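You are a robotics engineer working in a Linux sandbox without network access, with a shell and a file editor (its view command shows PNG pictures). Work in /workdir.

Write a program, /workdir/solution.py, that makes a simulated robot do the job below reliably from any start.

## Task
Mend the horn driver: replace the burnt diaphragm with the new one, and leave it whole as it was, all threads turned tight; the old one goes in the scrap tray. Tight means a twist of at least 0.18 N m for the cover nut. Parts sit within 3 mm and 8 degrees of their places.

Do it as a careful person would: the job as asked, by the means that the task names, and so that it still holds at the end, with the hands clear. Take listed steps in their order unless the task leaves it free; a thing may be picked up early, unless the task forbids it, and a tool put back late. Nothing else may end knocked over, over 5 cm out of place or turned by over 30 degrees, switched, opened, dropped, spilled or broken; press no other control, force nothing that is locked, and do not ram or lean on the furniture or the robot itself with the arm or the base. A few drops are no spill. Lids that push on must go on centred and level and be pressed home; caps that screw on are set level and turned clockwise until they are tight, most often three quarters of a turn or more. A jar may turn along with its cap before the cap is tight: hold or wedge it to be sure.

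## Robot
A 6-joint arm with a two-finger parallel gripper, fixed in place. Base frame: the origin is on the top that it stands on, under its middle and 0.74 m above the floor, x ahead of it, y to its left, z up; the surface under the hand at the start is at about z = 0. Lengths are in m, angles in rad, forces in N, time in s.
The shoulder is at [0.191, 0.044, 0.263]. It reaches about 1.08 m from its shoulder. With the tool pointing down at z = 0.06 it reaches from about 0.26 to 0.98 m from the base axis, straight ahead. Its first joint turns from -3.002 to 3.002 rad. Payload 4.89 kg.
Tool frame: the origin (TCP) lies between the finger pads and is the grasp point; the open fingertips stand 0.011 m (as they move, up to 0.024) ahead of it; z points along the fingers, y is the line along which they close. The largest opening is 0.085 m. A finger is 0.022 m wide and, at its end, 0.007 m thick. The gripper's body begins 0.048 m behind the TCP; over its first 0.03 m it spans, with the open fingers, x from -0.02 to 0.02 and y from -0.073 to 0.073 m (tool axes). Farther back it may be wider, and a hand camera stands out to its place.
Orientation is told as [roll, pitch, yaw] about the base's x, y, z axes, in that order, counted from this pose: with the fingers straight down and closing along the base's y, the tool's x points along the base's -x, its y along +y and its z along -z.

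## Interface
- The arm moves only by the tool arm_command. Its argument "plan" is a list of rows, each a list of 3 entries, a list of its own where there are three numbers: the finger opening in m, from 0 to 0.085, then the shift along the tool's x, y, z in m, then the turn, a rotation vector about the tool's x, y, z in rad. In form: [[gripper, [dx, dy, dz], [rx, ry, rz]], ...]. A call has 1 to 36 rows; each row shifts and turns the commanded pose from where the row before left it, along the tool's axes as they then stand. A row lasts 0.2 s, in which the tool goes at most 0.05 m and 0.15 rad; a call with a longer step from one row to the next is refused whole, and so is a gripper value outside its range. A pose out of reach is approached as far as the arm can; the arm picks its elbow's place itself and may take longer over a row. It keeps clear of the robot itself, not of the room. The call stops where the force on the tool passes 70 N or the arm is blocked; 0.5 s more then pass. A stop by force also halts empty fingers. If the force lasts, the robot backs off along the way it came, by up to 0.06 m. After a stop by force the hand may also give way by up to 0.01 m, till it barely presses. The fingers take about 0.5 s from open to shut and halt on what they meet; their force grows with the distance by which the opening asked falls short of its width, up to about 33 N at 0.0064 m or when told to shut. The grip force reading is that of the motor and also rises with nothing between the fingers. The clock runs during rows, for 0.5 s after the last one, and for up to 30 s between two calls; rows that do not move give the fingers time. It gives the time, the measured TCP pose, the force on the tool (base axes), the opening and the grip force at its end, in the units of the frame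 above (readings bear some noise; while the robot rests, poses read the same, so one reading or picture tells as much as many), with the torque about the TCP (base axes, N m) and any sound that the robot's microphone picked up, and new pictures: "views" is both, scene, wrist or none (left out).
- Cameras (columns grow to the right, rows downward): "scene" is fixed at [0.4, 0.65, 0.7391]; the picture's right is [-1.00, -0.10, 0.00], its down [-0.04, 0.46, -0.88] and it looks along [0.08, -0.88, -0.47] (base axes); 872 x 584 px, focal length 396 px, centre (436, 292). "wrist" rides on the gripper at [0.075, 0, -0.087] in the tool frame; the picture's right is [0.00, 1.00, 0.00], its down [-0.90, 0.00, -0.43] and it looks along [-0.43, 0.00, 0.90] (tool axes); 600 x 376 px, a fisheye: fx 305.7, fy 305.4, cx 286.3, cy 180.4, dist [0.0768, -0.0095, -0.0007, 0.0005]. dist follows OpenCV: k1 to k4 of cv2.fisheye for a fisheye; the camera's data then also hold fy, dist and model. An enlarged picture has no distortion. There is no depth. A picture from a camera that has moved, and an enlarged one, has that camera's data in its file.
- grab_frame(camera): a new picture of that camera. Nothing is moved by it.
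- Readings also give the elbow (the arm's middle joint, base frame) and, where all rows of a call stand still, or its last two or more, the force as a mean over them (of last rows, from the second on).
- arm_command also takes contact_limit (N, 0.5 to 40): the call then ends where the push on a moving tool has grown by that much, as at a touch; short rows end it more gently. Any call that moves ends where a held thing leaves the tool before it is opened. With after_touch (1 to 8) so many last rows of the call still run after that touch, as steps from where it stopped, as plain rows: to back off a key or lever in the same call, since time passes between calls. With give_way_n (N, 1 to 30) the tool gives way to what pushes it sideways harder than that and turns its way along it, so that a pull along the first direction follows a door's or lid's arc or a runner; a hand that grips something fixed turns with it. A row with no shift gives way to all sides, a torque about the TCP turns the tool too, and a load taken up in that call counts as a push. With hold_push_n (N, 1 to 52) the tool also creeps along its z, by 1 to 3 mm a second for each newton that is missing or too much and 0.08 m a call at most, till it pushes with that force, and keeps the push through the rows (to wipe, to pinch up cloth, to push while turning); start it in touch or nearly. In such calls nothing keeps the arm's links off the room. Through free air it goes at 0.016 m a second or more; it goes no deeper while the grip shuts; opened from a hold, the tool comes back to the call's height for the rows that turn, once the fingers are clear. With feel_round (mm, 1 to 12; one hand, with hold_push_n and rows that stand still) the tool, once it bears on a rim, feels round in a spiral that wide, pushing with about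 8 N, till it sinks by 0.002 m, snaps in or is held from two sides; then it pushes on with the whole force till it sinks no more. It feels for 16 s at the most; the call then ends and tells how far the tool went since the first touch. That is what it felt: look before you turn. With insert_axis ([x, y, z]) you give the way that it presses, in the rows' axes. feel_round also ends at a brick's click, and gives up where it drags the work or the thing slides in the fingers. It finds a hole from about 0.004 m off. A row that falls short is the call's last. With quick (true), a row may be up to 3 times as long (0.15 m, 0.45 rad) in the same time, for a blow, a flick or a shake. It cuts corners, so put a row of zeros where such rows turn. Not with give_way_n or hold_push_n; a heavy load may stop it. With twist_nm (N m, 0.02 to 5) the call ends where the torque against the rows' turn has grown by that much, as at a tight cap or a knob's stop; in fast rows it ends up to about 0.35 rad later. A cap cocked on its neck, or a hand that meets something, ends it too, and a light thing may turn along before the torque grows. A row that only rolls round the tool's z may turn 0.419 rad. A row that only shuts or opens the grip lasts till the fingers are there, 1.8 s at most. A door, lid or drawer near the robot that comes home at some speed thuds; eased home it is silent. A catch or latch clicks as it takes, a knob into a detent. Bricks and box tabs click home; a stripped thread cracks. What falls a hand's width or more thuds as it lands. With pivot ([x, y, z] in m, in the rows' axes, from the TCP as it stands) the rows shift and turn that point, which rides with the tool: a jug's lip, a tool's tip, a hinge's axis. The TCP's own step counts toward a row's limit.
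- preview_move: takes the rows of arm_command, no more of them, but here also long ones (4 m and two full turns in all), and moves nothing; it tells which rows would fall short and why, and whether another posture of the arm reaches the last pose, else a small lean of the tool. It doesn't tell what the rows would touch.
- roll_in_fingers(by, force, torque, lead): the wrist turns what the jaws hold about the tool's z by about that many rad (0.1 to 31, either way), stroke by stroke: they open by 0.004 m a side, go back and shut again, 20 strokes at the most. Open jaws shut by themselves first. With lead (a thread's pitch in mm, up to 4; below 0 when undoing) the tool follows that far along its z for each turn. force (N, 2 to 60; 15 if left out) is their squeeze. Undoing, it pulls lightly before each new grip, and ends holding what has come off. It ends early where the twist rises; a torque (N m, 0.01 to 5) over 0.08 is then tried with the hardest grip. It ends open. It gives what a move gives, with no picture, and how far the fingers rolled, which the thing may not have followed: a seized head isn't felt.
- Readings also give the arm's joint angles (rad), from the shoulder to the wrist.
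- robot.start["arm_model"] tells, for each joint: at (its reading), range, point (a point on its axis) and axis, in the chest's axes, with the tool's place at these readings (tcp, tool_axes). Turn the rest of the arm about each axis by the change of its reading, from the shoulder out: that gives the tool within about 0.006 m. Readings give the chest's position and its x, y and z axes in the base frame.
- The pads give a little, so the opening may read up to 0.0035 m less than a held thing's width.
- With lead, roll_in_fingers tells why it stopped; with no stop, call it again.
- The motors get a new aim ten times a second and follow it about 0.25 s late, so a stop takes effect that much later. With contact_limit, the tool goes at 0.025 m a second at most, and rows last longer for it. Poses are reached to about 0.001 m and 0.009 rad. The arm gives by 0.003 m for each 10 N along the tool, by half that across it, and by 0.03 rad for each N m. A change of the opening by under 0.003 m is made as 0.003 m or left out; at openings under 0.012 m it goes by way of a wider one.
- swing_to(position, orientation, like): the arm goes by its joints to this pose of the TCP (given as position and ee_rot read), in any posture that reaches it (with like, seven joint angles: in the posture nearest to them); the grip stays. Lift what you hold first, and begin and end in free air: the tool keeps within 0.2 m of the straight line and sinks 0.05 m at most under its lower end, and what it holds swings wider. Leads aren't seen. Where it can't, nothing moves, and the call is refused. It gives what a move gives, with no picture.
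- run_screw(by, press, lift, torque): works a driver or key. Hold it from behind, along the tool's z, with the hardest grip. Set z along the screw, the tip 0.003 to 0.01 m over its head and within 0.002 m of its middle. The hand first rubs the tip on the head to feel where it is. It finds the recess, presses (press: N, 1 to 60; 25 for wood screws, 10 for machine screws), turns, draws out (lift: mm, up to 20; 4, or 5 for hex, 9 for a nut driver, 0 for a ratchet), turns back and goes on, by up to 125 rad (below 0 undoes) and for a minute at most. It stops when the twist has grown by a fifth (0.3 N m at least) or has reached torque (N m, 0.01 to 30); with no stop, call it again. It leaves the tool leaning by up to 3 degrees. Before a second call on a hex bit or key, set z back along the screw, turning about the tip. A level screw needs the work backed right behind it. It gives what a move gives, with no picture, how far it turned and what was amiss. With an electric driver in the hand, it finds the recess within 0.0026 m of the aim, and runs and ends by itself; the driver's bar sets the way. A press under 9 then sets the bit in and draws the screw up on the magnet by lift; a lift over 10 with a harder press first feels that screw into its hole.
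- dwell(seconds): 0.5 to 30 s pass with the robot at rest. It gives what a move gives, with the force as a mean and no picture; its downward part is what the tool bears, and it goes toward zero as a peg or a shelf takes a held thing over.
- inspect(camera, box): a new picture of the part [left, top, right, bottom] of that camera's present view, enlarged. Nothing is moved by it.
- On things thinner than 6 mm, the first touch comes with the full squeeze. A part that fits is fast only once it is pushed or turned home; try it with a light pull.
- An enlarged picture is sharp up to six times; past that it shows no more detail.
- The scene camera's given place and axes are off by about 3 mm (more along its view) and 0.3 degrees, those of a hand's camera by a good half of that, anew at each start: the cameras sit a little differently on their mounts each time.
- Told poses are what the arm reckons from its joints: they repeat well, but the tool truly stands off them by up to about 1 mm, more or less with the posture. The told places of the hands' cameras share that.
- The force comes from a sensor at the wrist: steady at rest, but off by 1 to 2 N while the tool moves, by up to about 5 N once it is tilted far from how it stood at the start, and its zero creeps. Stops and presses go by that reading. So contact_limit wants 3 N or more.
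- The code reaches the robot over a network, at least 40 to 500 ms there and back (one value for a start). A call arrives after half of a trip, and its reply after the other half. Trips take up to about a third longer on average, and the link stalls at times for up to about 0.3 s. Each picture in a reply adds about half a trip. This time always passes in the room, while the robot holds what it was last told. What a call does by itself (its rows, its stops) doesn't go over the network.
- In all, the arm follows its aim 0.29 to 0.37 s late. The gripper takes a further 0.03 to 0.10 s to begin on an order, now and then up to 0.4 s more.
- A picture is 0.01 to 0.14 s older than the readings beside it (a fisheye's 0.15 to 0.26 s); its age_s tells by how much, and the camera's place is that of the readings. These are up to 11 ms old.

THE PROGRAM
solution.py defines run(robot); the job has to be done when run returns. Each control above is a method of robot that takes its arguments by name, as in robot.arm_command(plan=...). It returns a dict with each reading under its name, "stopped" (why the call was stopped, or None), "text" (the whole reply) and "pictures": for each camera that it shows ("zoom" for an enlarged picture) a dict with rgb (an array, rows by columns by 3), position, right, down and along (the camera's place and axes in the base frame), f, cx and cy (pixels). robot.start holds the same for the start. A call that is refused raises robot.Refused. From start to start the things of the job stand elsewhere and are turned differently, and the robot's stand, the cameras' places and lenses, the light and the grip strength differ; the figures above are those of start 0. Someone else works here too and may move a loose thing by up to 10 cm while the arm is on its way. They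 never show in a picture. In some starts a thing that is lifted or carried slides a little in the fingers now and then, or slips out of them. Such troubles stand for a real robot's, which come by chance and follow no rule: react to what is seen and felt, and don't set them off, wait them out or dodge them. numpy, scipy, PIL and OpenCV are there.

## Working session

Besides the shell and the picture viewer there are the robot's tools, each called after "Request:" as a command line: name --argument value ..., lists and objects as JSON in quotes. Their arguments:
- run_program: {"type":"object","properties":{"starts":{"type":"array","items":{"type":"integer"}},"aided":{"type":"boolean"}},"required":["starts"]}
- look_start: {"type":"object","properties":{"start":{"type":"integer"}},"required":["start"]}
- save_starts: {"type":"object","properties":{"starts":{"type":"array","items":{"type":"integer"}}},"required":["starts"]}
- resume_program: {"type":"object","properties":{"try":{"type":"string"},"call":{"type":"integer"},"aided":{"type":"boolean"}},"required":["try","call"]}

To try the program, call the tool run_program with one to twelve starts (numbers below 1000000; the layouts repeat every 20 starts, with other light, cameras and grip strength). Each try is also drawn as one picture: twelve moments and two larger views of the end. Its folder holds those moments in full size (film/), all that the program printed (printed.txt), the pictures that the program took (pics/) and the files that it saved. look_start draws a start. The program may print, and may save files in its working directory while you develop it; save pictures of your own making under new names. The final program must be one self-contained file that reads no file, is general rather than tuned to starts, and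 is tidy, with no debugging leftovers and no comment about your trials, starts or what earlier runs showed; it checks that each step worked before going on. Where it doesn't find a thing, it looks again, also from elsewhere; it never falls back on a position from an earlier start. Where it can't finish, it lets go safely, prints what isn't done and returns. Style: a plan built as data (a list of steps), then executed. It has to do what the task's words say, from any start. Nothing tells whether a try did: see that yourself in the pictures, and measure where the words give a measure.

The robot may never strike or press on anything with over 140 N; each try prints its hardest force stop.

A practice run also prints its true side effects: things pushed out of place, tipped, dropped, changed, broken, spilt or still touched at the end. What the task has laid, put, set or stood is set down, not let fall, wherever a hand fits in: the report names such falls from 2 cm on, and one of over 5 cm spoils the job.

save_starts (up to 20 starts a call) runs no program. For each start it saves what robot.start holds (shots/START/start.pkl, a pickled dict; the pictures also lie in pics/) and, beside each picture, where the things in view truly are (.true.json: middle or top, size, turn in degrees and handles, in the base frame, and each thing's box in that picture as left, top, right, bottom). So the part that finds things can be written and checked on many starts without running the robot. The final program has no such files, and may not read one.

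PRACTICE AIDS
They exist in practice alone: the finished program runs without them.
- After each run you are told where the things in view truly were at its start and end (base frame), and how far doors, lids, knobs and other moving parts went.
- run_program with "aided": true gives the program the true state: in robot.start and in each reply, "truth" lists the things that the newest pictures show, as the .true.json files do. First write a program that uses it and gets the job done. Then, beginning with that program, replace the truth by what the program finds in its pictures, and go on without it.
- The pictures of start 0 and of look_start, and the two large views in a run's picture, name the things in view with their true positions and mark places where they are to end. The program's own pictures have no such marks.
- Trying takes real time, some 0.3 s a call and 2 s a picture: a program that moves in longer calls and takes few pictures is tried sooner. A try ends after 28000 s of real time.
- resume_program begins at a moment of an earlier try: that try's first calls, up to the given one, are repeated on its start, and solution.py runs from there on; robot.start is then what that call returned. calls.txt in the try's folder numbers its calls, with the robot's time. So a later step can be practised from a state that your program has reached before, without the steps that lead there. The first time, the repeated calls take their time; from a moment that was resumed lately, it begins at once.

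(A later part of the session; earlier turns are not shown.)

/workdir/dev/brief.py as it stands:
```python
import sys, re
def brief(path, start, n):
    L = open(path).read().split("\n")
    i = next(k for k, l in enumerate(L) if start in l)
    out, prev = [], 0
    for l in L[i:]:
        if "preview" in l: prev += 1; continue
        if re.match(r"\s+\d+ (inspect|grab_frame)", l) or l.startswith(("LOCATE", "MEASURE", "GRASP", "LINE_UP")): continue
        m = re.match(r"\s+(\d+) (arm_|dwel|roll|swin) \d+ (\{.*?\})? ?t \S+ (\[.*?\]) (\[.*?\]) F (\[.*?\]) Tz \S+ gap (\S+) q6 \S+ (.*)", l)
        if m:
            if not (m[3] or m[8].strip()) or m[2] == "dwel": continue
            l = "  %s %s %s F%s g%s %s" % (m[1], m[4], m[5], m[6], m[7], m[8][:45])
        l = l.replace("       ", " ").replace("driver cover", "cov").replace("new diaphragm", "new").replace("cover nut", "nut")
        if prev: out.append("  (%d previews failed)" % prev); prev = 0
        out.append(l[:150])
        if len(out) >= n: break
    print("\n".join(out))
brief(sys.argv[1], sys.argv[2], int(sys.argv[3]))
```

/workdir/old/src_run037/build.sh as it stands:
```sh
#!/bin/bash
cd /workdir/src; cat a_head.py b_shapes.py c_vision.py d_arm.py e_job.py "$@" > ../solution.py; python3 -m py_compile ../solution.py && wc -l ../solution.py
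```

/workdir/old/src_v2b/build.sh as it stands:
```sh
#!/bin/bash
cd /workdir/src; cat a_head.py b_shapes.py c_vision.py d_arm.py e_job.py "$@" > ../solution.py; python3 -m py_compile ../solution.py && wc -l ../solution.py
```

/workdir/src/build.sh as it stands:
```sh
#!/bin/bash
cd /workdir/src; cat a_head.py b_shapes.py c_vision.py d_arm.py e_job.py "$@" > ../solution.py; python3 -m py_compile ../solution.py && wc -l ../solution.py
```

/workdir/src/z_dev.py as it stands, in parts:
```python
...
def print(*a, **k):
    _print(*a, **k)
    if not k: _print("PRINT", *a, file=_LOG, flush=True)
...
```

```bash
cd /workdir; src/build.sh z_dev.py; python3 -c "
import random
random.seed(4711)
print([random.randrange(100,50000)*20+k for k in range(20)])"
```

```text
1592 ../solution.py
[180240, 644661, 912302, 723383, 38584, 471585, 452546, 877427, 65648, 395389, 30230, 564731, 392112, 903793, 437994, 952515, 921556, 707997, 405758, 238879]
```

Request:
run_program --starts '[180240,644661,912302,723383,38584,471585,452546,877427,65648,395389,30230,564731]'

```text
start 180240: the program ran to its end; ended at 918 s after 405 calls; force stops 0; side effects: none; picture: runs/039_start180240/film.png
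truly, at the start (base frame, m): new diaphragm middle [0.446, -0.188, 0.009], turned -1.0 degrees; driver cover middle [0.389, -0.46, 0.052], turned 135.0 degrees; cover nut middle [0.366, -0.482, 0.06], turned 135.0 degrees; cover nut middle [0.437, -0.463, 0.06], turned 135.0 degrees; cover nut middle [0.385, -0.412, 0.06], turned 135.0 degrees; scrap top [0.62, -0.598, 0.004], turned 171.0 degrees
truly, at the end (base frame, m): driver cover middle [0.389, -0.458, 0.052], turned 135.0 degrees; cover nut middle [0.366, -0.481, 0.06], turned 106.0 degrees; cover nut middle [0.436, -0.462, 0.06], turned 95.0 degrees; cover nut middle [0.385, -0.411, 0.06], turned 97.0 degrees; burnt diaphragm middle [0.62, -0.597, 0.013], turned 135.0 degrees; scrap top [0.62, -0.598, 0.004], turned 171.0 degrees; driver magnet middle [0.396, -0.451, 0.028], turned 135.0 degrees; driver leaflet middle [0.201, -0.703, 0.133], turned 148.0 degrees; scrap tray middle [0.62, -0.598, 0.015], turned 171.0 degrees
The driver is mended and the burnt diaphragm is in the scrap tray.

start 644661: the program ran to its end; ended at 995 s after 407 calls; force stops 0; side effects: none; picture: runs/039_start644661/film.png
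truly, at the start (base frame, m): new diaphragm middle [0.594, -0.266, 0.009], turned 87.0 degrees; driver cover middle [0.6, -0.15, 0.052], turned 180.0 degrees; cover nut middle [0.6, -0.182, 0.06], turned 180.0 degrees; cover nut middle [0.636, -0.119, 0.06], turned 180.0 degrees; cover nut middle [0.564, -0.119, 0.06], turned 180.0 degrees; scrap top [0.929, -0.178, 0.004], turned 153.0 degrees; driver magnet middle [0.6, -0.14, 0.028], turned 180.0 degrees
truly, at the end (base frame, m): driver cover middle [0.6, -0.15, 0.052], turned -179.0 degrees; cover nut middle [0.6, -0.182, 0.06], turned 150.0 degrees; cover nut middle [0.635, -0.119, 0.06], turned 150.0 degrees; cover nut middle [0.562, -0.12, 0.06], turned 153.0 degrees; burnt diaphragm middle [0.93, -0.177, 0.013], turned -179.0 degrees; scrap top [0.929, -0.178, 0.004], turned 153.0 degrees; driver magnet middle [0.599, -0.14, 0.028], turned -179.0 degrees; driver leaflet middle [0.534, -0.453, 0.133], turned 170.0 degrees; scrap tray middle [0.929, -0.178, 0.015], turned 153.0 degrees
unscrew nut 1: the part left the fingers
The driver is mended and the burnt diaphragm is in the scrap tray.

start 912302: the program ran to its end; ended at 981 s after 387 calls; force stops 0; side effects: none; picture: runs/039_start912302/film.png
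truly, at the start (base frame, m): new diaphragm middle [0.559, -0.481, 0.009], turned -5.0 degrees; driver cover middle [0.46, -0.389, 0.052], turned 135.0 degrees; cover nut middle [0.437, -0.412, 0.06], turned 135.0 degrees; cover nut middle [0.507, -0.393, 0.06], turned 135.0 degrees; cover nut middle [0.456, -0.341, 0.06], turned 135.0 degrees; scrap top [0.656, -0.672, 0.004], turned 175.0 degrees; stock carton middle [-0.184, -0.297, 0.07], turned 140.0 degrees; driver leaflet middle [0.293, -0.697, 0.133], turned 139.0 degrees
truly, at the end (base frame, m): driver cover middle [0.459, -0.388, 0.052], turned 135.0 degrees; cover nut middle [0.437, -0.411, 0.06], turned 97.0 degrees; cover nut middle [0.507, -0.392, 0.06], turned 93.0 degrees; cover nut middle [0.455, -0.341, 0.06], turned 88.0 degrees; burnt diaphragm middle [0.655, -0.672, 0.013], turned 135.0 degrees; scrap top [0.656, -0.672, 0.004], turned 175.0 degrees; driver magnet middle [0.466, -0.381, 0.028], turned 135.0 degrees; driver leaflet middle [0.293, -0.697, 0.133], turned 139.0 degrees; scrap tray middle [0.656, -0.672, 0.015], turned 175.0 degrees
The driver is mended and the burnt diaphragm is in the scrap tray.

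start 723383: the program ran to its end; ended at 984 s after 370 calls; force stops 0; side effects: none; picture: runs/039_start723383/film.png
truly, at the start (base frame, m): new diaphragm middle [0.31, -0.507, 0.009], turned -95.0 degrees; driver cover middle [0.2, -0.6, 0.052], turned -90.0 degrees; cover nut middle [0.232, -0.6, 0.06], turned -90.0 degrees; cover nut middle [0.169, -0.564, 0.06], turned -90.0 degrees; cover nut middle [0.169, -0.636, 0.06], turned -90.0 degrees; scrap top [0.195, -0.264, 0.004], turned -105.0 degrees; parts bin middle [0.56, -0.04, 0.063], turned -86.0 degrees
truly, at the end (base frame, m): driver cover middle [0.2, -0.599, 0.052], turned -90.0 degrees; cover nut middle [0.232, -0.599, 0.06], turned 28.0 degrees; cover nut middle [0.169, -0.562, 0.06], turned 26.0 degrees; cover nut middle [0.169, -0.635, 0.06], turned 30.0 degrees; burnt diaphragm middle [0.194, -0.265, 0.013], turned -90.0 degrees; scrap top [0.195, -0.264, 0.004], turned -105.0 degrees; driver magnet middle [0.19, -0.599, 0.028], turned -90.0 degrees; driver leaflet middle [0.525, -0.669, 0.133], turned -91.0 degrees; scrap tray middle [0.195, -0.264, 0.015], turned -105.0 degrees
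The driver is mended and the burnt diaphragm is in the scrap tray.

start 38584: the program ran to its end; ended at 977 s after 416 calls; force stops 0; side effects: none; picture: runs/039_start38584/film.png
truly, at the start (base frame, m): new diaphragm middle [0.212, -0.817, 0.009], turned 117.0 degrees; driver cover middle [0.25, -0.6, 0.052], turned -90.0 degrees; cover nut middle [0.282, -0.6, 0.06], turned -90.0 degrees; cover nut middle [0.219, -0.564, 0.06], turned -90.0 degrees; cover nut middle [0.219, -0.636, 0.06], turned -90.0 degrees; scrap top [0.182, -0.413, 0.004], turned -76.0 degrees; driver magnet middle [0.24, -0.6, 0.028], turned -90.0 degrees; scrap tray middle [0.182, -0.413, 0.015], turned -76.0 degrees; driver leaflet middle [0.54, -0.645, 0.133], turned -70.0 degrees
truly, at the end (base frame, m): driver cover middle [0.25, -0.598, 0.052], turned -91.0 degrees; cover nut middle [0.282, -0.599, 0.06], turned 26.0 degrees; cover nut middle [0.219, -0.562, 0.06], turned 21.0 degrees; cover nut middle [0.219, -0.635, 0.06], turned 28.0 degrees; burnt diaphragm middle [0.182, -0.414, 0.013], turned -90.0 degrees; scrap top [0.182, -0.413, 0.004], turned -76.0 degrees; driver magnet middle [0.24, -0.598, 0.028], turned -90.0 degrees; scrap tray middle [0.182, -0.413, 0.015], turned -76.0 degrees; driver leaflet middle [0.54, -0.645, 0.133], turned -70.0 degrees
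screw nut 1 on tight: the part left the fingers
The driver is mended and the burnt diaphragm is in the scrap tray.

start 471585: the program ran to its end; ended at 999 s after 388 calls; force stops 0; side effects: none; picture: runs/039_start471585/film.png
truly, at the start (base frame, m): new diaphragm middle [0.519, -0.372, 0.009], turned -63.0 degrees; driver cover middle [0.6, -0.25, 0.052], turned -180.0 degrees; cover nut middle [0.6, -0.282, 0.06], turned -180.0 degrees; cover nut middle [0.636, -0.219, 0.06], turned -180.0 degrees; cover nut middle [0.564, -0.219, 0.06], turned -180.0 degrees; scrap top [0.921, -0.203, 0.004], turned 166.0 degrees; stock carton middle [0.08, -0.64, 0.07], turned -175.0 degrees
truly, at the end (base frame, m): driver cover middle [0.598, -0.25, 0.052], turned -180.0 degrees; cover nut middle [0.598, -0.281, 0.06], turned 162.0 degrees; cover nut middle [0.634, -0.218, 0.06], turned -27.0 degrees; cover nut middle [0.561, -0.219, 0.06], turned 164.0 degrees; burnt diaphragm middle [0.921, -0.202, 0.013], turned -180.0 degrees; scrap top [0.921, -0.203, 0.004], turned 166.0 degrees; driver magnet middle [0.598, -0.239, 0.028], turned -180.0 degrees; driver leaflet middle [0.656, -0.552, 0.133], turned -180.0 degrees; scrap tray middle [0.921, -0.203, 0.015], turned 166.0 degrees
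The driver is mended and the burnt diaphragm is in the scrap tray.

start 452546: the program ran to its end; ended at 930 s after 459 calls; force stops 0; side effects: none; picture: runs/039_start452546/film.png
truly, at the start (base frame, m): new diaphragm middle [0.091, -0.754, 0.009], turned 158.0 degrees; driver cover middle [0.25, -0.5, 0.052], turned -90.0 degrees; cover nut middle [0.282, -0.5, 0.06], turned -90.0 degrees; cover nut middle [0.219, -0.464, 0.06], turned -90.0 degrees; cover nut middle [0.219, -0.536, 0.06], turned -90.0 degrees; scrap top [0.188, -0.26, 0.004], turned -68.0 degrees; driver magnet middle [0.24, -0.5, 0.028], turned -90.0 degrees; scrap tray middle [0.188, -0.26, 0.015], turned -68.0 degrees
truly, at the end (base frame, m): driver cover middle [0.25, -0.498, 0.052], turned -90.0 degrees; cover nut middle [0.282, -0.499, 0.06], turned 23.0 degrees; cover nut middle [0.219, -0.462, 0.06], turned 26.0 degrees; cover nut middle [0.219, -0.535, 0.06], turned 32.0 degrees; burnt diaphragm middle [0.188, -0.26, 0.013], turned -90.0 degrees; scrap top [0.188, -0.26, 0.004], turned -68.0 degrees; driver magnet middle [0.24, -0.498, 0.028], turned -90.0 degrees; scrap tray middle [0.188, -0.26, 0.015], turned -68.0 degrees; driver leaflet middle [0.542, -0.608, 0.133], turned -78.0 degrees
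put the clamp ring back: the fingers met something on the way to the clamp ring
The driver is mended and the burnt diaphragm is in the scrap tray.

start 877427: the program ran to its end; ended at 981 s after 425 calls; force stops 0; side effects: none; picture: runs/039_start877427/film.png
truly, at the start (base frame, m): new diaphragm middle [0.182, -0.768, 0.009], turned -65.0 degrees; driver cover middle [0.2, -0.55, 0.052], turned -90.0 degrees; cover nut middle [0.232, -0.55, 0.06], turned -90.0 degrees; cover nut middle [0.169, -0.514, 0.06], turned -90.0 degrees; cover nut middle [0.169, -0.586, 0.06], turned -90.0 degrees; scrap top [0.222, -0.304, 0.004], turned -88.0 degrees; driver leaflet middle [0.529, -0.527, 0.133], turned -84.0 degrees; scrap tray middle [0.222, -0.304, 0.015], turned -88.0 degrees; parts bin middle [0.56, 0.01, 0.063], turned -86.0 degrees
truly, at the end (base frame, m): driver cover middle [0.2, -0.549, 0.052], turned -90.0 degrees; cover nut middle [0.232, -0.549, 0.06], turned -155.0 degrees; cover nut middle [0.169, -0.512, 0.06], turned 25.0 degrees; cover nut middle [0.169, -0.585, 0.06], turned 30.0 degrees; burnt diaphragm middle [0.221, -0.305, 0.013], turned -90.0 degrees; scrap top [0.222, -0.304, 0.004], turned -88.0 degrees; driver magnet middle [0.19, -0.549, 0.028], turned -90.0 degrees; scrap tray middle [0.222, -0.304, 0.015], turned -88.0 degrees; driver leaflet middle [0.529, -0.527, 0.133], turned -84.0 degrees
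unscrew nut 1: the part left the fingers
The driver is mended and the burnt diaphragm is in the scrap tray.

start 65648: the program ran to its end; ended at 904 s after 427 calls; force stops 0; side effects: none; picture: runs/039_start65648/film.png
truly, at the start (base frame, m): new diaphragm middle [0.371, -0.533, 0.009], turned -37.0 degrees; driver cover middle [0.25, -0.55, 0.052], turned -90.0 degrees; cover nut middle [0.282, -0.55, 0.06], turned -90.0 degrees; cover nut middle [0.219, -0.514, 0.06], turned -90.0 degrees; cover nut middle [0.219, -0.586, 0.06], turned -90.0 degrees; scrap top [0.199, -0.303, 0.004], turned -102.0 degrees
truly, at the end (base frame, m): driver cover middle [0.25, -0.549, 0.052], turned -90.0 degrees; cover nut middle [0.282, -0.548, 0.06], turned 24.0 degrees; cover nut middle [0.219, -0.512, 0.06], turned 29.0 degrees; cover nut middle [0.219, -0.585, 0.06], turned 30.0 degrees; burnt diaphragm middle [0.199, -0.303, 0.013], turned -90.0 degrees; scrap top [0.199, -0.303, 0.004], turned -102.0 degrees; driver magnet middle [0.24, -0.548, 0.028], turned -90.0 degrees; scrap tray middle [0.199, -0.303, 0.015], turned -102.0 degrees; driver leaflet middle [0.574, -0.468, 0.133], turned -106.0 degrees
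fit the new diaphragm: the part left the fingers
The driver is mended and the burnt diaphragm is in the scrap tray.

start 395389: the program ran to its end; ended at 898 s after 416 calls; force stops 0; side effects: none; picture: runs/039_start395389/film.png
truly, at the start (base frame, m): new diaphragm middle [0.007, -0.593, 0.009], turned 4.0 degrees; driver cover middle [0.2, -0.55, 0.052], turned -90.0 degrees; cover nut middle [0.232, -0.55, 0.06], turned -90.0 degrees; cover nut middle [0.169, -0.514, 0.06], turned -90.0 degrees; cover nut middle [0.169, -0.586, 0.06], turned -90.0 degrees; scrap top [0.292, -0.263, 0.004], turned -115.0 degrees; driver leaflet middle [0.518, -0.411, 0.133], turned -99.0 degrees; scrap tray middle [0.292, -0.263, 0.015], turned -115.0 degrees
truly, at the end (base frame, m): driver cover middle [0.2, -0.549, 0.052], turned -90.0 degrees; cover nut middle [0.232, -0.549, 0.06], turned 25.0 degrees; cover nut middle [0.169, -0.512, 0.06], turned 29.0 degrees; cover nut middle [0.169, -0.585, 0.06], turned 31.0 degrees; burnt diaphragm middle [0.291, -0.264, 0.013], turned -89.0 degrees; scrap top [0.292, -0.263, 0.004], turned -115.0 degrees; driver magnet middle [0.19, -0.549, 0.028], turned -90.0 degrees; driver leaflet middle [0.518, -0.411, 0.133], turned -99.0 degrees; scrap tray middle [0.292, -0.263, 0.015], turned -115.0 degrees
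The driver is mended and the burnt diaphragm is in the scrap tray.

start 30230: the program ran to its end; ended at 983 s after 396 calls; force stops 0; side effects: none; picture: runs/039_start30230/film.png
truly, at the start (base frame, m): new diaphragm middle [0.222, -0.576, 0.009], turned 73.0 degrees; driver cover middle [0.25, -0.45, 0.052], turned -90.0 degrees; cover nut middle [0.282, -0.45, 0.06], turned -90.0 degrees; cover nut middle [0.219, -0.414, 0.06], turned -90.0 degrees; cover nut middle [0.219, -0.486, 0.06], turned -90.0 degrees; scrap top [0.305, -0.26, 0.004], turned -70.0 degrees; scrap tray middle [0.305, -0.26, 0.015], turned -70.0 degrees; driver leaflet middle [0.582, -0.39, 0.133], turned -84.0 degrees; parts bin middle [0.61, 0.11, 0.063], turned -86.0 degrees
truly, at the end (base frame, m): driver cover middle [0.251, -0.449, 0.052], turned -90.0 degrees; cover nut middle [0.282, -0.448, 0.06], turned 21.0 degrees; cover nut middle [0.219, -0.412, 0.06], turned 21.0 degrees; cover nut middle [0.219, -0.485, 0.06], turned 29.0 degrees; burnt diaphragm middle [0.303, -0.26, 0.013], turned -90.0 degrees; scrap top [0.305, -0.26, 0.004], turned -70.0 degrees; driver magnet middle [0.24, -0.449, 0.028], turned -90.0 degrees; scrap tray middle [0.305, -0.26, 0.015], turned -70.0 degrees; driver leaflet middle [0.582, -0.39, 0.133], turned -84.0 degrees
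The driver is mended and the burnt diaphragm is in the scrap tray.

start 564731: the program ran to its end; ended at 896 s after 487 calls; force stops 0; side effects: none; picture: runs/039_start564731/film.png
truly, at the start (base frame, m): new diaphragm middle [0.133, -0.696, 0.009], turned 174.0 degrees; driver cover middle [0.15, -0.55, 0.052], turned -90.0 degrees; cover nut middle [0.182, -0.55, 0.06], turned -90.0 degrees; cover nut middle [0.119, -0.514, 0.06], turned -90.0 degrees; cover nut middle [0.119, -0.586, 0.06], turned -90.0 degrees; scrap top [0.171, -0.295, 0.004], turned -60.0 degrees; driver magnet middle [0.14, -0.55, 0.028], turned -90.0 degrees
truly, at the end (base frame, m): driver cover middle [0.15, -0.549, 0.052], turned -90.0 degrees; cover nut middle [0.182, -0.548, 0.06], turned 22.0 degrees; cover nut middle [0.119, -0.512, 0.06], turned 40.0 degrees; cover nut middle [0.12, -0.585, 0.06], turned 42.0 degrees; burnt diaphragm middle [0.171, -0.296, 0.013], turned -90.0 degrees; scrap top [0.171, -0.295, 0.004], turned -60.0 degrees; driver magnet middle [0.14, -0.549, 0.028], turned -90.0 degrees; driver leaflet middle [0.455, -0.525, 0.133], turned -76.0 degrees; scrap tray middle [0.171, -0.295, 0.015], turned -60.0 degrees
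lift off the cover: the part left the fingers
The driver is mended and the burnt diaphragm is in the scrap tray.
```

```bash
cd /workdir; sed -n 70,200p src/a_head.py; cat src/b_shapes.py
```

```text
def pitched(angle):
    return nudge((0, 0, 0, 0, angle, 0))


def yaw_of(frame):
    return np.arctan2(frame[1, 0], frame[0, 0])


def tilt_of(frame):
    return np.arccos(np.clip(frame[2, 2], -1, 1))


def apart(first, second):
    return np.hypot(*(first[:2, 3] - second[:2, 3]))


def wrap(angle):
    return (angle + PI) % (2 * PI) - PI


def unit(angle):
    return np.stack([np.cos(angle), np.sin(angle)], -1)


# ---------------------------------------------------------------- models of the things
# A model's points are rows of nine numbers: the place, the way the edge runs there, and the
# way the point faces (it is seen only by a camera on that side).

UP, OUT, IN, LOW = (0, 1), (1, 0), (-1, 0), (1, -0.25)


def circle(radius, z, count=48, at=(0, 0), facing=UP, skip=()):
    """Points round a circle, but for the arcs to skip; facing is (outward, upward)."""
    angle = np.arange(count) * 2 * PI / count
    for middle, half in skip:
        angle = angle[np.abs(wrap(angle - middle)) > half]
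    out, rows = unit(angle), np.zeros((len(angle), 9))
    rows[:, :2], rows[:, 2], rows[:, 3:5] = at + radius * out, z, unit(angle + PI / 2)
    rows[:, 6:8], rows[:, 8] = facing[0] * out, facing[1]
    return rows


def line(start, end, z, count=8, facing=(0, 0, 1)):
    run, rows = np.subtract(end, start), np.zeros((count, 9))
    rows[:, :2] = start + np.linspace(0, 1, count)[:, None] * run
    rows[:, 2], rows[:, 3:5], rows[:, 6:] = z, run / np.hypot(*run), facing
    return rows


def placed(frame, *groups):
    rows = np.vstack(groups)
    turn = frame[:3, :3].T
    return np.hstack([carry(frame, rows[:, :3]), rows[:, 3:6] @ turn, rows[:, 6:] @ turn])


def copies(angles, *groups):
    return np.vstack([placed(pose(yaw=angle), *groups) for angle in angles])


def halo(radius, height, skip=()):
    """Points that show just outside the outline of an upright cylinder."""
    return np.vstack([circle(radius, 0, 24, facing=OUT, skip=skip),
                      circle(radius, height, 24, facing=IN, skip=skip)])


def outline(start, end, height, count=8):
    """The outline of an upright wall that has its outside to the right of start-to-end."""
    out = np.array([end[1] - start[1], start[0] - end[0], 0])
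    return np.vstack([line(start, end, 0, count, out), line(start, end, height, count, -out)])


class Shape:
    """What a thing looks like from above: its edges, the colours on it and the colour round it.

    turns is how often it looks the same in a full turn, 0 for a round thing. For a thing that
    has fallen over, rest is its own pose in this model. A faint shape shows so little that it
    counts only where it stands free on the table.
    """

    def __init__(self, radius, height, edges, body, around, turns=1, rest=WORLD, faint=False):
        self.radius, self.height, self.turns = radius, height, turns
        self.rest, self.faint = rest, faint
        self.edges = np.vstack(edges)
        self.body = [(colour, np.vstack(groups)) for colour, *groups in body]
        self.around = around


def upside_down(height):
    return nudge((0, 0, height, PI, 0, 0))


def on_edge(colour, radius, height, *edges):
    """The shape of a round, flat part that stands on its rim."""
    rest, sides = nudge((-height / 2, 0, radius, 0, PI / 2, 0)), (radius + 0.006, -radius - 0.006)
    rims = [circle(radius, z, facing=OUT) for z in (0, height)]
    wall = [circle(0.8 * radius, share * height, 24, facing=OUT) for share in (0.3, 0.7)]
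    beside = [line((0, y), (height / 2, y), radius, 4) for y in sides]
    beside += [line((x, -0.01), (x, 0.01), 1.5 * radius, 4) for x in sides]
    return Shape(radius, 2 * radius, [placed(rest, *rims, *edges)], [(colour, placed(rest, *wall))],
                 ("table", np.vstack(beside)), rest=rest, faint=True)


def diaphragm(colour):
    """A diaphragm's shapes: dome up, dome down, and on its rim."""
    notches = (2 * PI / 3, -2 * PI / 3)
    cuts = [(0, 0.26)] + [(angle, 0.13) for angle in notches]
    rim = np.vstack([
        circle(0.02395, 0.010, 90, skip=cuts), circle(0.02395, 0, 60, facing=LOW, skip=cuts),
        copies(notches, line((0.020, -0.0012), (0.020, 0.0012), 0.010, 4),
               *[line((0.0207, y), (0.0233, y), 0.010, 4) for y in (0.002, -0.002)])])
    face = np.vstack([circle(radius, 0.010, 24, skip=cuts) for radius in (0.019, 0.022)])
    mark = [line((0.0175, y), (0.0232, y), 0.0101, 12) for y in (0.005, -0.005)]
    mark += [line((x, -0.004), (x, 0.004), 0.0101) for x in (0.0168, 0.0241)]
    red = [line((x, -0.003), (x, 0.003), 0.010, 3) for x in (0.019, 0.022)]
    on_dome = pose(z=0.008)
    return (Shape(0.024, 0.018, [rim, circle(0.01345, 0.0132, 36), *mark],
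                  [(colour, face), ("red", *red)], ("not " + colour, halo(0.028, 0.010))),
            Shape(0.024, 0.018, [placed(on_dome, rim), circle(0.0125, 0.018, 48)],
                  [(colour, placed(on_dome, face)), (colour, placed(on_dome, *red))],
                  ("not " + colour, placed(on_dome, halo(0.028, 0.010))), rest=upside_down(0.018)),
            on_edge(colour, 0.024, 0.010))


def ears(z):
    return copies(STUD_ANGLES, *[line((0.034, y), (0.048, y), z, 4) for y in (0.006, -0.006)])


EARS = [(angle, 0.42) for angle in STUD_ANGLES]
DOT = circle(0.005, 0.0402, 32, at=(0.040, 0))
PLATE_COLOURS = [("grey", circle(0.049, PLATE_Z, 36, skip=EARS)),
                 ("red", circle(0.0025, PLATE_Z, 6, at=(0.040, 0)))]
COVER_RINGS = np.vstack([circle(0.01195, 0.0243, 32), circle(0.019, 0.0243, 48)])
EAR_EDGES = copies(STUD_ANGLES, outline((0.046, 0.009), (0.034, 0.009), 0.005),
                   outline((0.034, -0.009), (0.046, -0.009), 0.005),
                   circle(0.00305, 0.005, 12, at=(STUD_RADIUS, 0)))
NUT_TOP = np.vstack([circle(0.00282, 0.031, 24), circle(0.012, 0.031, 40)])
ON_ITS_SIDE = nudge((0.0155, 0, 0.013, 0, -PI / 2, 0))

DRIVER = Shape(0.06, PLATE_Z, [circle(0.0554, PLATE_Z, 96), DOT], PLATE_COLOURS,
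               ("table", halo(0.072, PLATE_Z)))
WHOLE_DRIVER = Shape(
    0.06, 0.076,
    [DOT, placed(pose(z=PLATE_Z), COVER_RINGS), circle(0.0554, PLATE_Z, 60, skip=EARS),
     copies(STUD_ANGLES, placed(pose(STUD_RADIUS, 0, NUT_SEAT_Z), NUT_TOP))],
    PLATE_COLOURS + [("grey", circle(0.008, 0.064, 6), circle(0.018, 0.064, 12)),
                     ("brass", copies(STUD_ANGLES, circle(0.007, 0.072, 8, at=(STUD_RADIUS, 0))))],
    ("table", halo(0.078, 0.05)))
TRAY = Shape(
    0.07, 0.03,
    [copies((0, PI), line((0.065, -0.045), (0.065, 0.045), 0.03, 20),
            line((-0.055, 0.055), (0.055, 0.055), 0.03, 20))],
    [("red", copies((0, PI), *[line((-0.058, y), (0.058, y), 0.03) for y in (0.03, 0.048)]))],
    ("not red", copies((0, PI), outline((0.074, -0.05), (0.074, 0.05), 0.03),
                       outline((0.06, 0.064), (-0.06, 0.064), 0.03))), turns=2)
COVER = (
    Shape(0.053, 0.024, [COVER_RINGS, circle(0.0285, 0.0225, 40), EAR_EDGES],
          [("grey", circle(0.01, 0.024, 8), circle(0.024, 0.024, 20)), ("grey", ears(0.005))],
          ("not grey", halo(0.036, 0.024, EARS)), turns=3),
    Shape(0.053, 0.024,
          [circle(0.0258, 0.024, 60), circle(0.0285, 0.024, 60, skip=EARS),
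           placed(pose(z=0.019), EAR_EDGES)],
          [("grey", circle(0.01, 0.024, 8), circle(0.024, 0.024, 20)), ("grey", ears(0.024))],
          ("not grey", halo(0.036, 0.024, EARS)), turns=3, rest=upside_down(0.024)),
    on_edge("grey", 0.0285, 0.0225, copies(STUD_ANGLES, *[
        line((0.031, y), (0.046, y), z, 6, (0, y, 0))
        for y in (0.009, -0.009) for z in (0, 0.005)])))
RING = (
    Shape(0.024, 0.010,
          [circle(0.02395, 0.010, 72), circle(0.01645, 0.010, 60),
           circle(0.02395, 0, 48, facing=LOW)],
          [("blue", circle(0.018, 0.010, 20), circle(0.022, 0.010, 20))],
          ("not blue", np.vstack([halo(0.027, 0.010), circle(0.006, 0.005, 12)])), turns=0),
    on_edge("blue", 0.024, 0.010))
NUT = (
    Shape(0.013, 0.031, [NUT_TOP, circle(0.0089, 0, 32, facing=LOW)],
          [("brass", circle(0.006, 0.031, 10), circle(0.010, 0.031, 16))],
          ("not brass", halo(0.017, 0.031)), turns=0),
    Shape(0.019, 0.026,
          [*[line((-0.014, y), (-0.005, y), 0.013) for y in (0.0127, -0.0127)],
           *[line((-0.001, y), (0.011, y), 0.013, 12) for y in (0.0072, -0.0072)],
           placed(ON_ITS_SIDE, *[circle(radius, z, 24, facing=OUT) for radius, z in (
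               (0.0089, 0), (0.0125, 0.019), (0.0125, 0.031))])],
          [("brass", *[line((-0.013, y), (0.013, y), 0.017) for y in (0.004, -0.004)]),
           ("brass", line((-0.009, -0.01), (-0.009, 0.01), 0.017))],
          ("not brass", np.vstack([line((0.002, y), (0.01, y), 0.013, 4) for y in (0.012, -0.012)]
                                  + [circle(0.024, 0.013, 16)])), rest=ON_ITS_SIDE),
    Shape(0.013, 0.031,
          [circle(0.00282, 0.031, 24), circle(0.0089, 0.031, 40),
           circle(0.0125, 0, 40, facing=LOW)],
          [("brass", circle(0.006, 0.031, 10), circle(0.010, 0.012, 16))],
          ("not brass", halo(0.017, 0.031)), turns=0, rest=upside_down(0.031)))
NEW_DIAPHRAGM, BURNT_DIAPHRAGM = diaphragm("grey"), diaphragm("brown")
```

```bash
cd /workdir; for s in 471585; do awk '/===== screw nut 1/{f=1} /===== look the work/{f=0} f' runs/039_start$s/log.txt | grep -E "=====|twist_nm|roll|-> True" | cut -c1-330 | sed -E 's/\{.*\} t//' ; done; echo; python3 dev/brief.py runs/039_start452546/log.txt "===== put the clamp ring back" 32
```

```text
===== screw nut 1 on tight 568.9
   -> True (0.7297 -0.2100 0.0000 yaw -49.8 tilt 0.0)
   260 arm_ 16  625.8 [0.5993, -0.2814, 0.0946] [0.002, -0.003, 2.6] F [0.4, 0.4, -1.3] Tz 0.01 gap 0.026 q6 2.981 
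   262 arm_ 16  635.3 [0.5991, -0.2813, 0.0939] [-0.002, -0.004, 2.599] F [0.2, 0.7, -1.8] Tz -0.01 gap 0.0256 q6 2.979 
   264 arm_ 16  644.8 [0.5996, -0.2814, 0.0928] [0.001, -0.002, 2.602] F [-0.1, 0.2, -0.4] Tz 0.02 gap 0.0256 q6 2.979 
   266 arm_ 16  654.4 [0.5996, -0.2814, 0.0924] [0.0, -0.001, 2.602] F [-0.5, -0.5, -1.0] Tz -0.01 gap 0.026 q6 2.978 
   268 arm_ 16  663.9 [0.5994, -0.2814, 0.0914] [0.0, 0.002, 2.602] F [-0.6, 0.1, -0.9] Tz 0.01 gap 0.0252 q6 2.978 
   270 arm_ 16  673.5 [0.5992, -0.2813, 0.0905] [0.0, 0.0, 2.604] F [-0.5, -0.4, -0.5] Tz 0.09 gap 0.026 q6 2.976 
   272 arm_ 16  680.0 [0.5992, -0.2815, 0.0907] [-0.002, -0.001, 2.099] F [0.3, 0.0, -1.5] Tz -0.31 gap 0.0252 q6 -2.803 stopped in row 3: the torque grew by the amount asked; the commanded pose is now the measured one
   275 roll 0  695.5 [0.5991, -0.2816, 0.0908] [-0.002, 0.0, 2.063] F [-0.01, 0.19, -1.07] Tz -0.03 gap 0.0384 q6 -2.766 fingers rolled: 0.0 | strokes: 2 | stopped: the twist at the wrist rose to the torque asked for
   -> True (0.5981 -0.2820 0.0449 yaw 89.6 tilt 0.0)
===== screw nut 2 on tight 705.4
   -> True (0.5697 -0.1108 0.0000 yaw -47.1 tilt 0.0)
   307 arm_ 16  765.3 [0.5621, -0.2182, 0.0952] [-0.003, -0.001, 2.648] F [0.5, -0.1, -1.3] Tz 0.0 gap 0.026 q6 2.978 
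   309 arm_ 16  774.8 [0.5626, -0.2185, 0.0944] [0.0, -0.002, 2.648] F [-0.1, 0.2, -1.2] Tz 0.01 gap 0.0252 q6 2.979 
   311 arm_ 16  784.4 [0.5626, -0.2184, 0.0937] [0.0, -0.002, 2.651] F [-0.2, 0.0, -0.8] Tz 0.0 gap 0.0256 q6 2.976 
   313 arm_ 16  793.9 [0.5626, -0.2187, 0.0924] [0.0, -0.003, 2.65] F [-0.3, -0.2, -1.2] Tz 0.02 gap 0.026 q6 2.976 
   315 arm_ 16  803.4 [0.5625, -0.2186, 0.0926] [0.0, 0.0, 2.648] F [-0.6, 0.5, -0.8] Tz 0.03 gap 0.0252 q6 2.979 
   317 arm_ 16  813.0 [0.5626, -0.2186, 0.0914] [0.0, 0.0, 2.647] F [0.2, -0.6, -0.7] Tz 0.06 gap 0.026 q6 2.978 
   319 arm_ 16  819.6 [0.5626, -0.2185, 0.0912] [0.0, -0.002, 1.864] F [-0.4, 0.2, -0.5] Tz -0.05 gap 0.0252 q6 -2.52 stopped in row 3: the torque grew by the amount asked; the commanded pose is now the measured one
   322 roll 0  835.1 [0.5624, -0.2184, 0.0913] [0.0, -0.003, 1.58] F [-0.1, -0.38, -1.24] Tz -0.01 gap 0.0384 q6 -2.238 fingers rolled: 0.122 | strokes: 2 | stopped: the twist at the wrist rose to the torque asked for
   -> True (0.5613 -0.2185 0.0453 yaw 89.8 tilt 0.0)
===== screw nut 3 on tight 844.7
   -> True (0.6484 -0.1108 0.0000 yaw -43.1 tilt 0.0)
   348 arm_ 16  888.3 [0.6342, -0.2177, 0.0953] [0.0, -0.002, 2.725] F [0.8, 0.6, -1.4] Tz 0.0 gap 0.0252 q6 2.976 
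   350 arm_ 16  898.3 [0.6344, -0.2179, 0.0943] [-0.002, 0.002, 2.728] F [4.3, -0.3, -1.2] Tz 0.02 gap 0.026 q6 2.972 
   352 arm_ 16  908.2 [0.6339, -0.2176, 0.0934] [0.0, -0.002, 2.726] F [1.2, 2.2, -1.1] Tz 0.03 gap 0.0256 q6 2.974 
   354 arm_ 16  917.7 [0.6339, -0.2176, 0.0926] [0.0, -0.002, 2.723] F [0.6, 1.0, -1.6] Tz 0.01 gap 0.0252 q6 2.978 
   356 arm_ 16  927.3 [0.6343, -0.2179, 0.0917] [0.0, 0.0, 2.724] F [4.7, 0.5, -1.4] Tz 0.01 gap 0.026 q6 2.976 
   358 arm_ 16  937.2 [0.6344, -0.2178, 0.091] [-0.002, -0.002, 2.726] F [3.9, 2.2, -1.9] Tz 0.07 gap 0.0256 q6 2.974 
   360 arm_ 16  944.3 [0.6347, -0.2177, 0.0908] [-0.002, -0.003, 2.037] F [2.8, -1.3, -0.6] Tz -0.21 gap 0.0252 q6 -2.62 stopped in row 3: the torque grew by the amount asked; the commanded pose is now the measured one
   363 roll 0  959.3 [0.6346, -0.2173, 0.0909] [-0.002, -0.005, 1.915] F [0.07, -0.47, -0.92] Tz -0.03 gap 0.0384 q6 -2.498 fingers rolled: 0.0 | strokes: 2 | stopped: the twist at the wrist rose to the torque asked for
   -> True (0.6336 -0.2177 0.0449 yaw 90.6 tilt 0.0)

===== put the clamp ring back 440.4
   -> (0.0702 -0.4603 0.0240 yaw -179.8 tilt 0.0)
 track clamp ring (0.0699 -0.4606 0.0003 yaw -179.8 tilt 0.1) e0.95 b1.00 a1.00 
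   -> True (0.0701 -0.4606 0.0000 yaw -179.8 tilt 0.0)
   -> (0.0701 -0.4606 0.0240 yaw -179.8 tilt 0.0)
PICK clamp ring
   -> (0.0701 -0.4606 0.0240 yaw -179.8 tilt 0.0)
  216 [0.0704, -0.4608, 0.0293] [0.002, 0.005, 0.0] F[-0.1, -0.3, 1.3] g0.0581 stopped in row 5: the force on the tool chang
PRINT put the clamp ring back: the fingers met something on the way to the clamp ring
LET_GO
   -> (0.0701 -0.4606 0.0240 yaw -179.8 tilt 0.0)
 track clamp ring (0.0704 -0.4609 0.0001 yaw -179.8 tilt 0.4) e-0.00 b0.00 a1.00 
   -> False (0.0701 -0.4606 0.0000 yaw -179.8 tilt 0.0)
RUMMAGE clamp ring 
 search clamp ring (0.0699 -0.4069 -0.0001 yaw 90.4 tilt 0.4) e0.96 b1.00 a1.00 
 search clamp ring (0.0818 -0.4148 0.0124 yaw 113.0 tilt 70.8) e0.46 b0.75 a0.84 
   -> True (0.0698 -0.4070 0.0000 yaw -179.8 tilt 0.0)
RUMMAGE clamp ring 
  (10 previews failed)
 search clamp ring (0.0702 -0.4072 0.0001 yaw -89.5 tilt 0.2) e0.96 b1.00 a1.00 
 search clamp ring (0.0818 -0.4105 0.0314 yaw 91.1 tilt 92.6) e0.38 b0.72 a0.76 
   -> True (0.0702 -0.4072 0.0000 yaw -179.8 tilt 0.0)
  (10 previews failed)
   -> (0.0726 -0.4072 0.0253 yaw -179.8 tilt 8.6)
 track clamp ring (0.0697 -0.4073 0.0000 yaw -179.8 tilt 0.1) e0.96 b1.00 a1.00 
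   -> True (0.0697 -0.4073 0.0000 yaw -179.8 tilt 0.0)
   -> (0.0697 -0.4073 0.0240 yaw -179.8 tilt 0.0)
VISIT driver
 track driver magnet (0.2402 -0.4996 0.0000 yaw -179.8 tilt 0.0) e0.91 b1.00 a0.87 
VISIT driver
 track driver magnet (0.2402 -0.4996 0.0000 yaw -179.8 tilt 0.0) e0.91 b1.00 a0.86 
 track new (0.2399 -0.4995 0.0407 yaw -179.5 tilt 0.2) e0.91 b0.95 a0.00 
```

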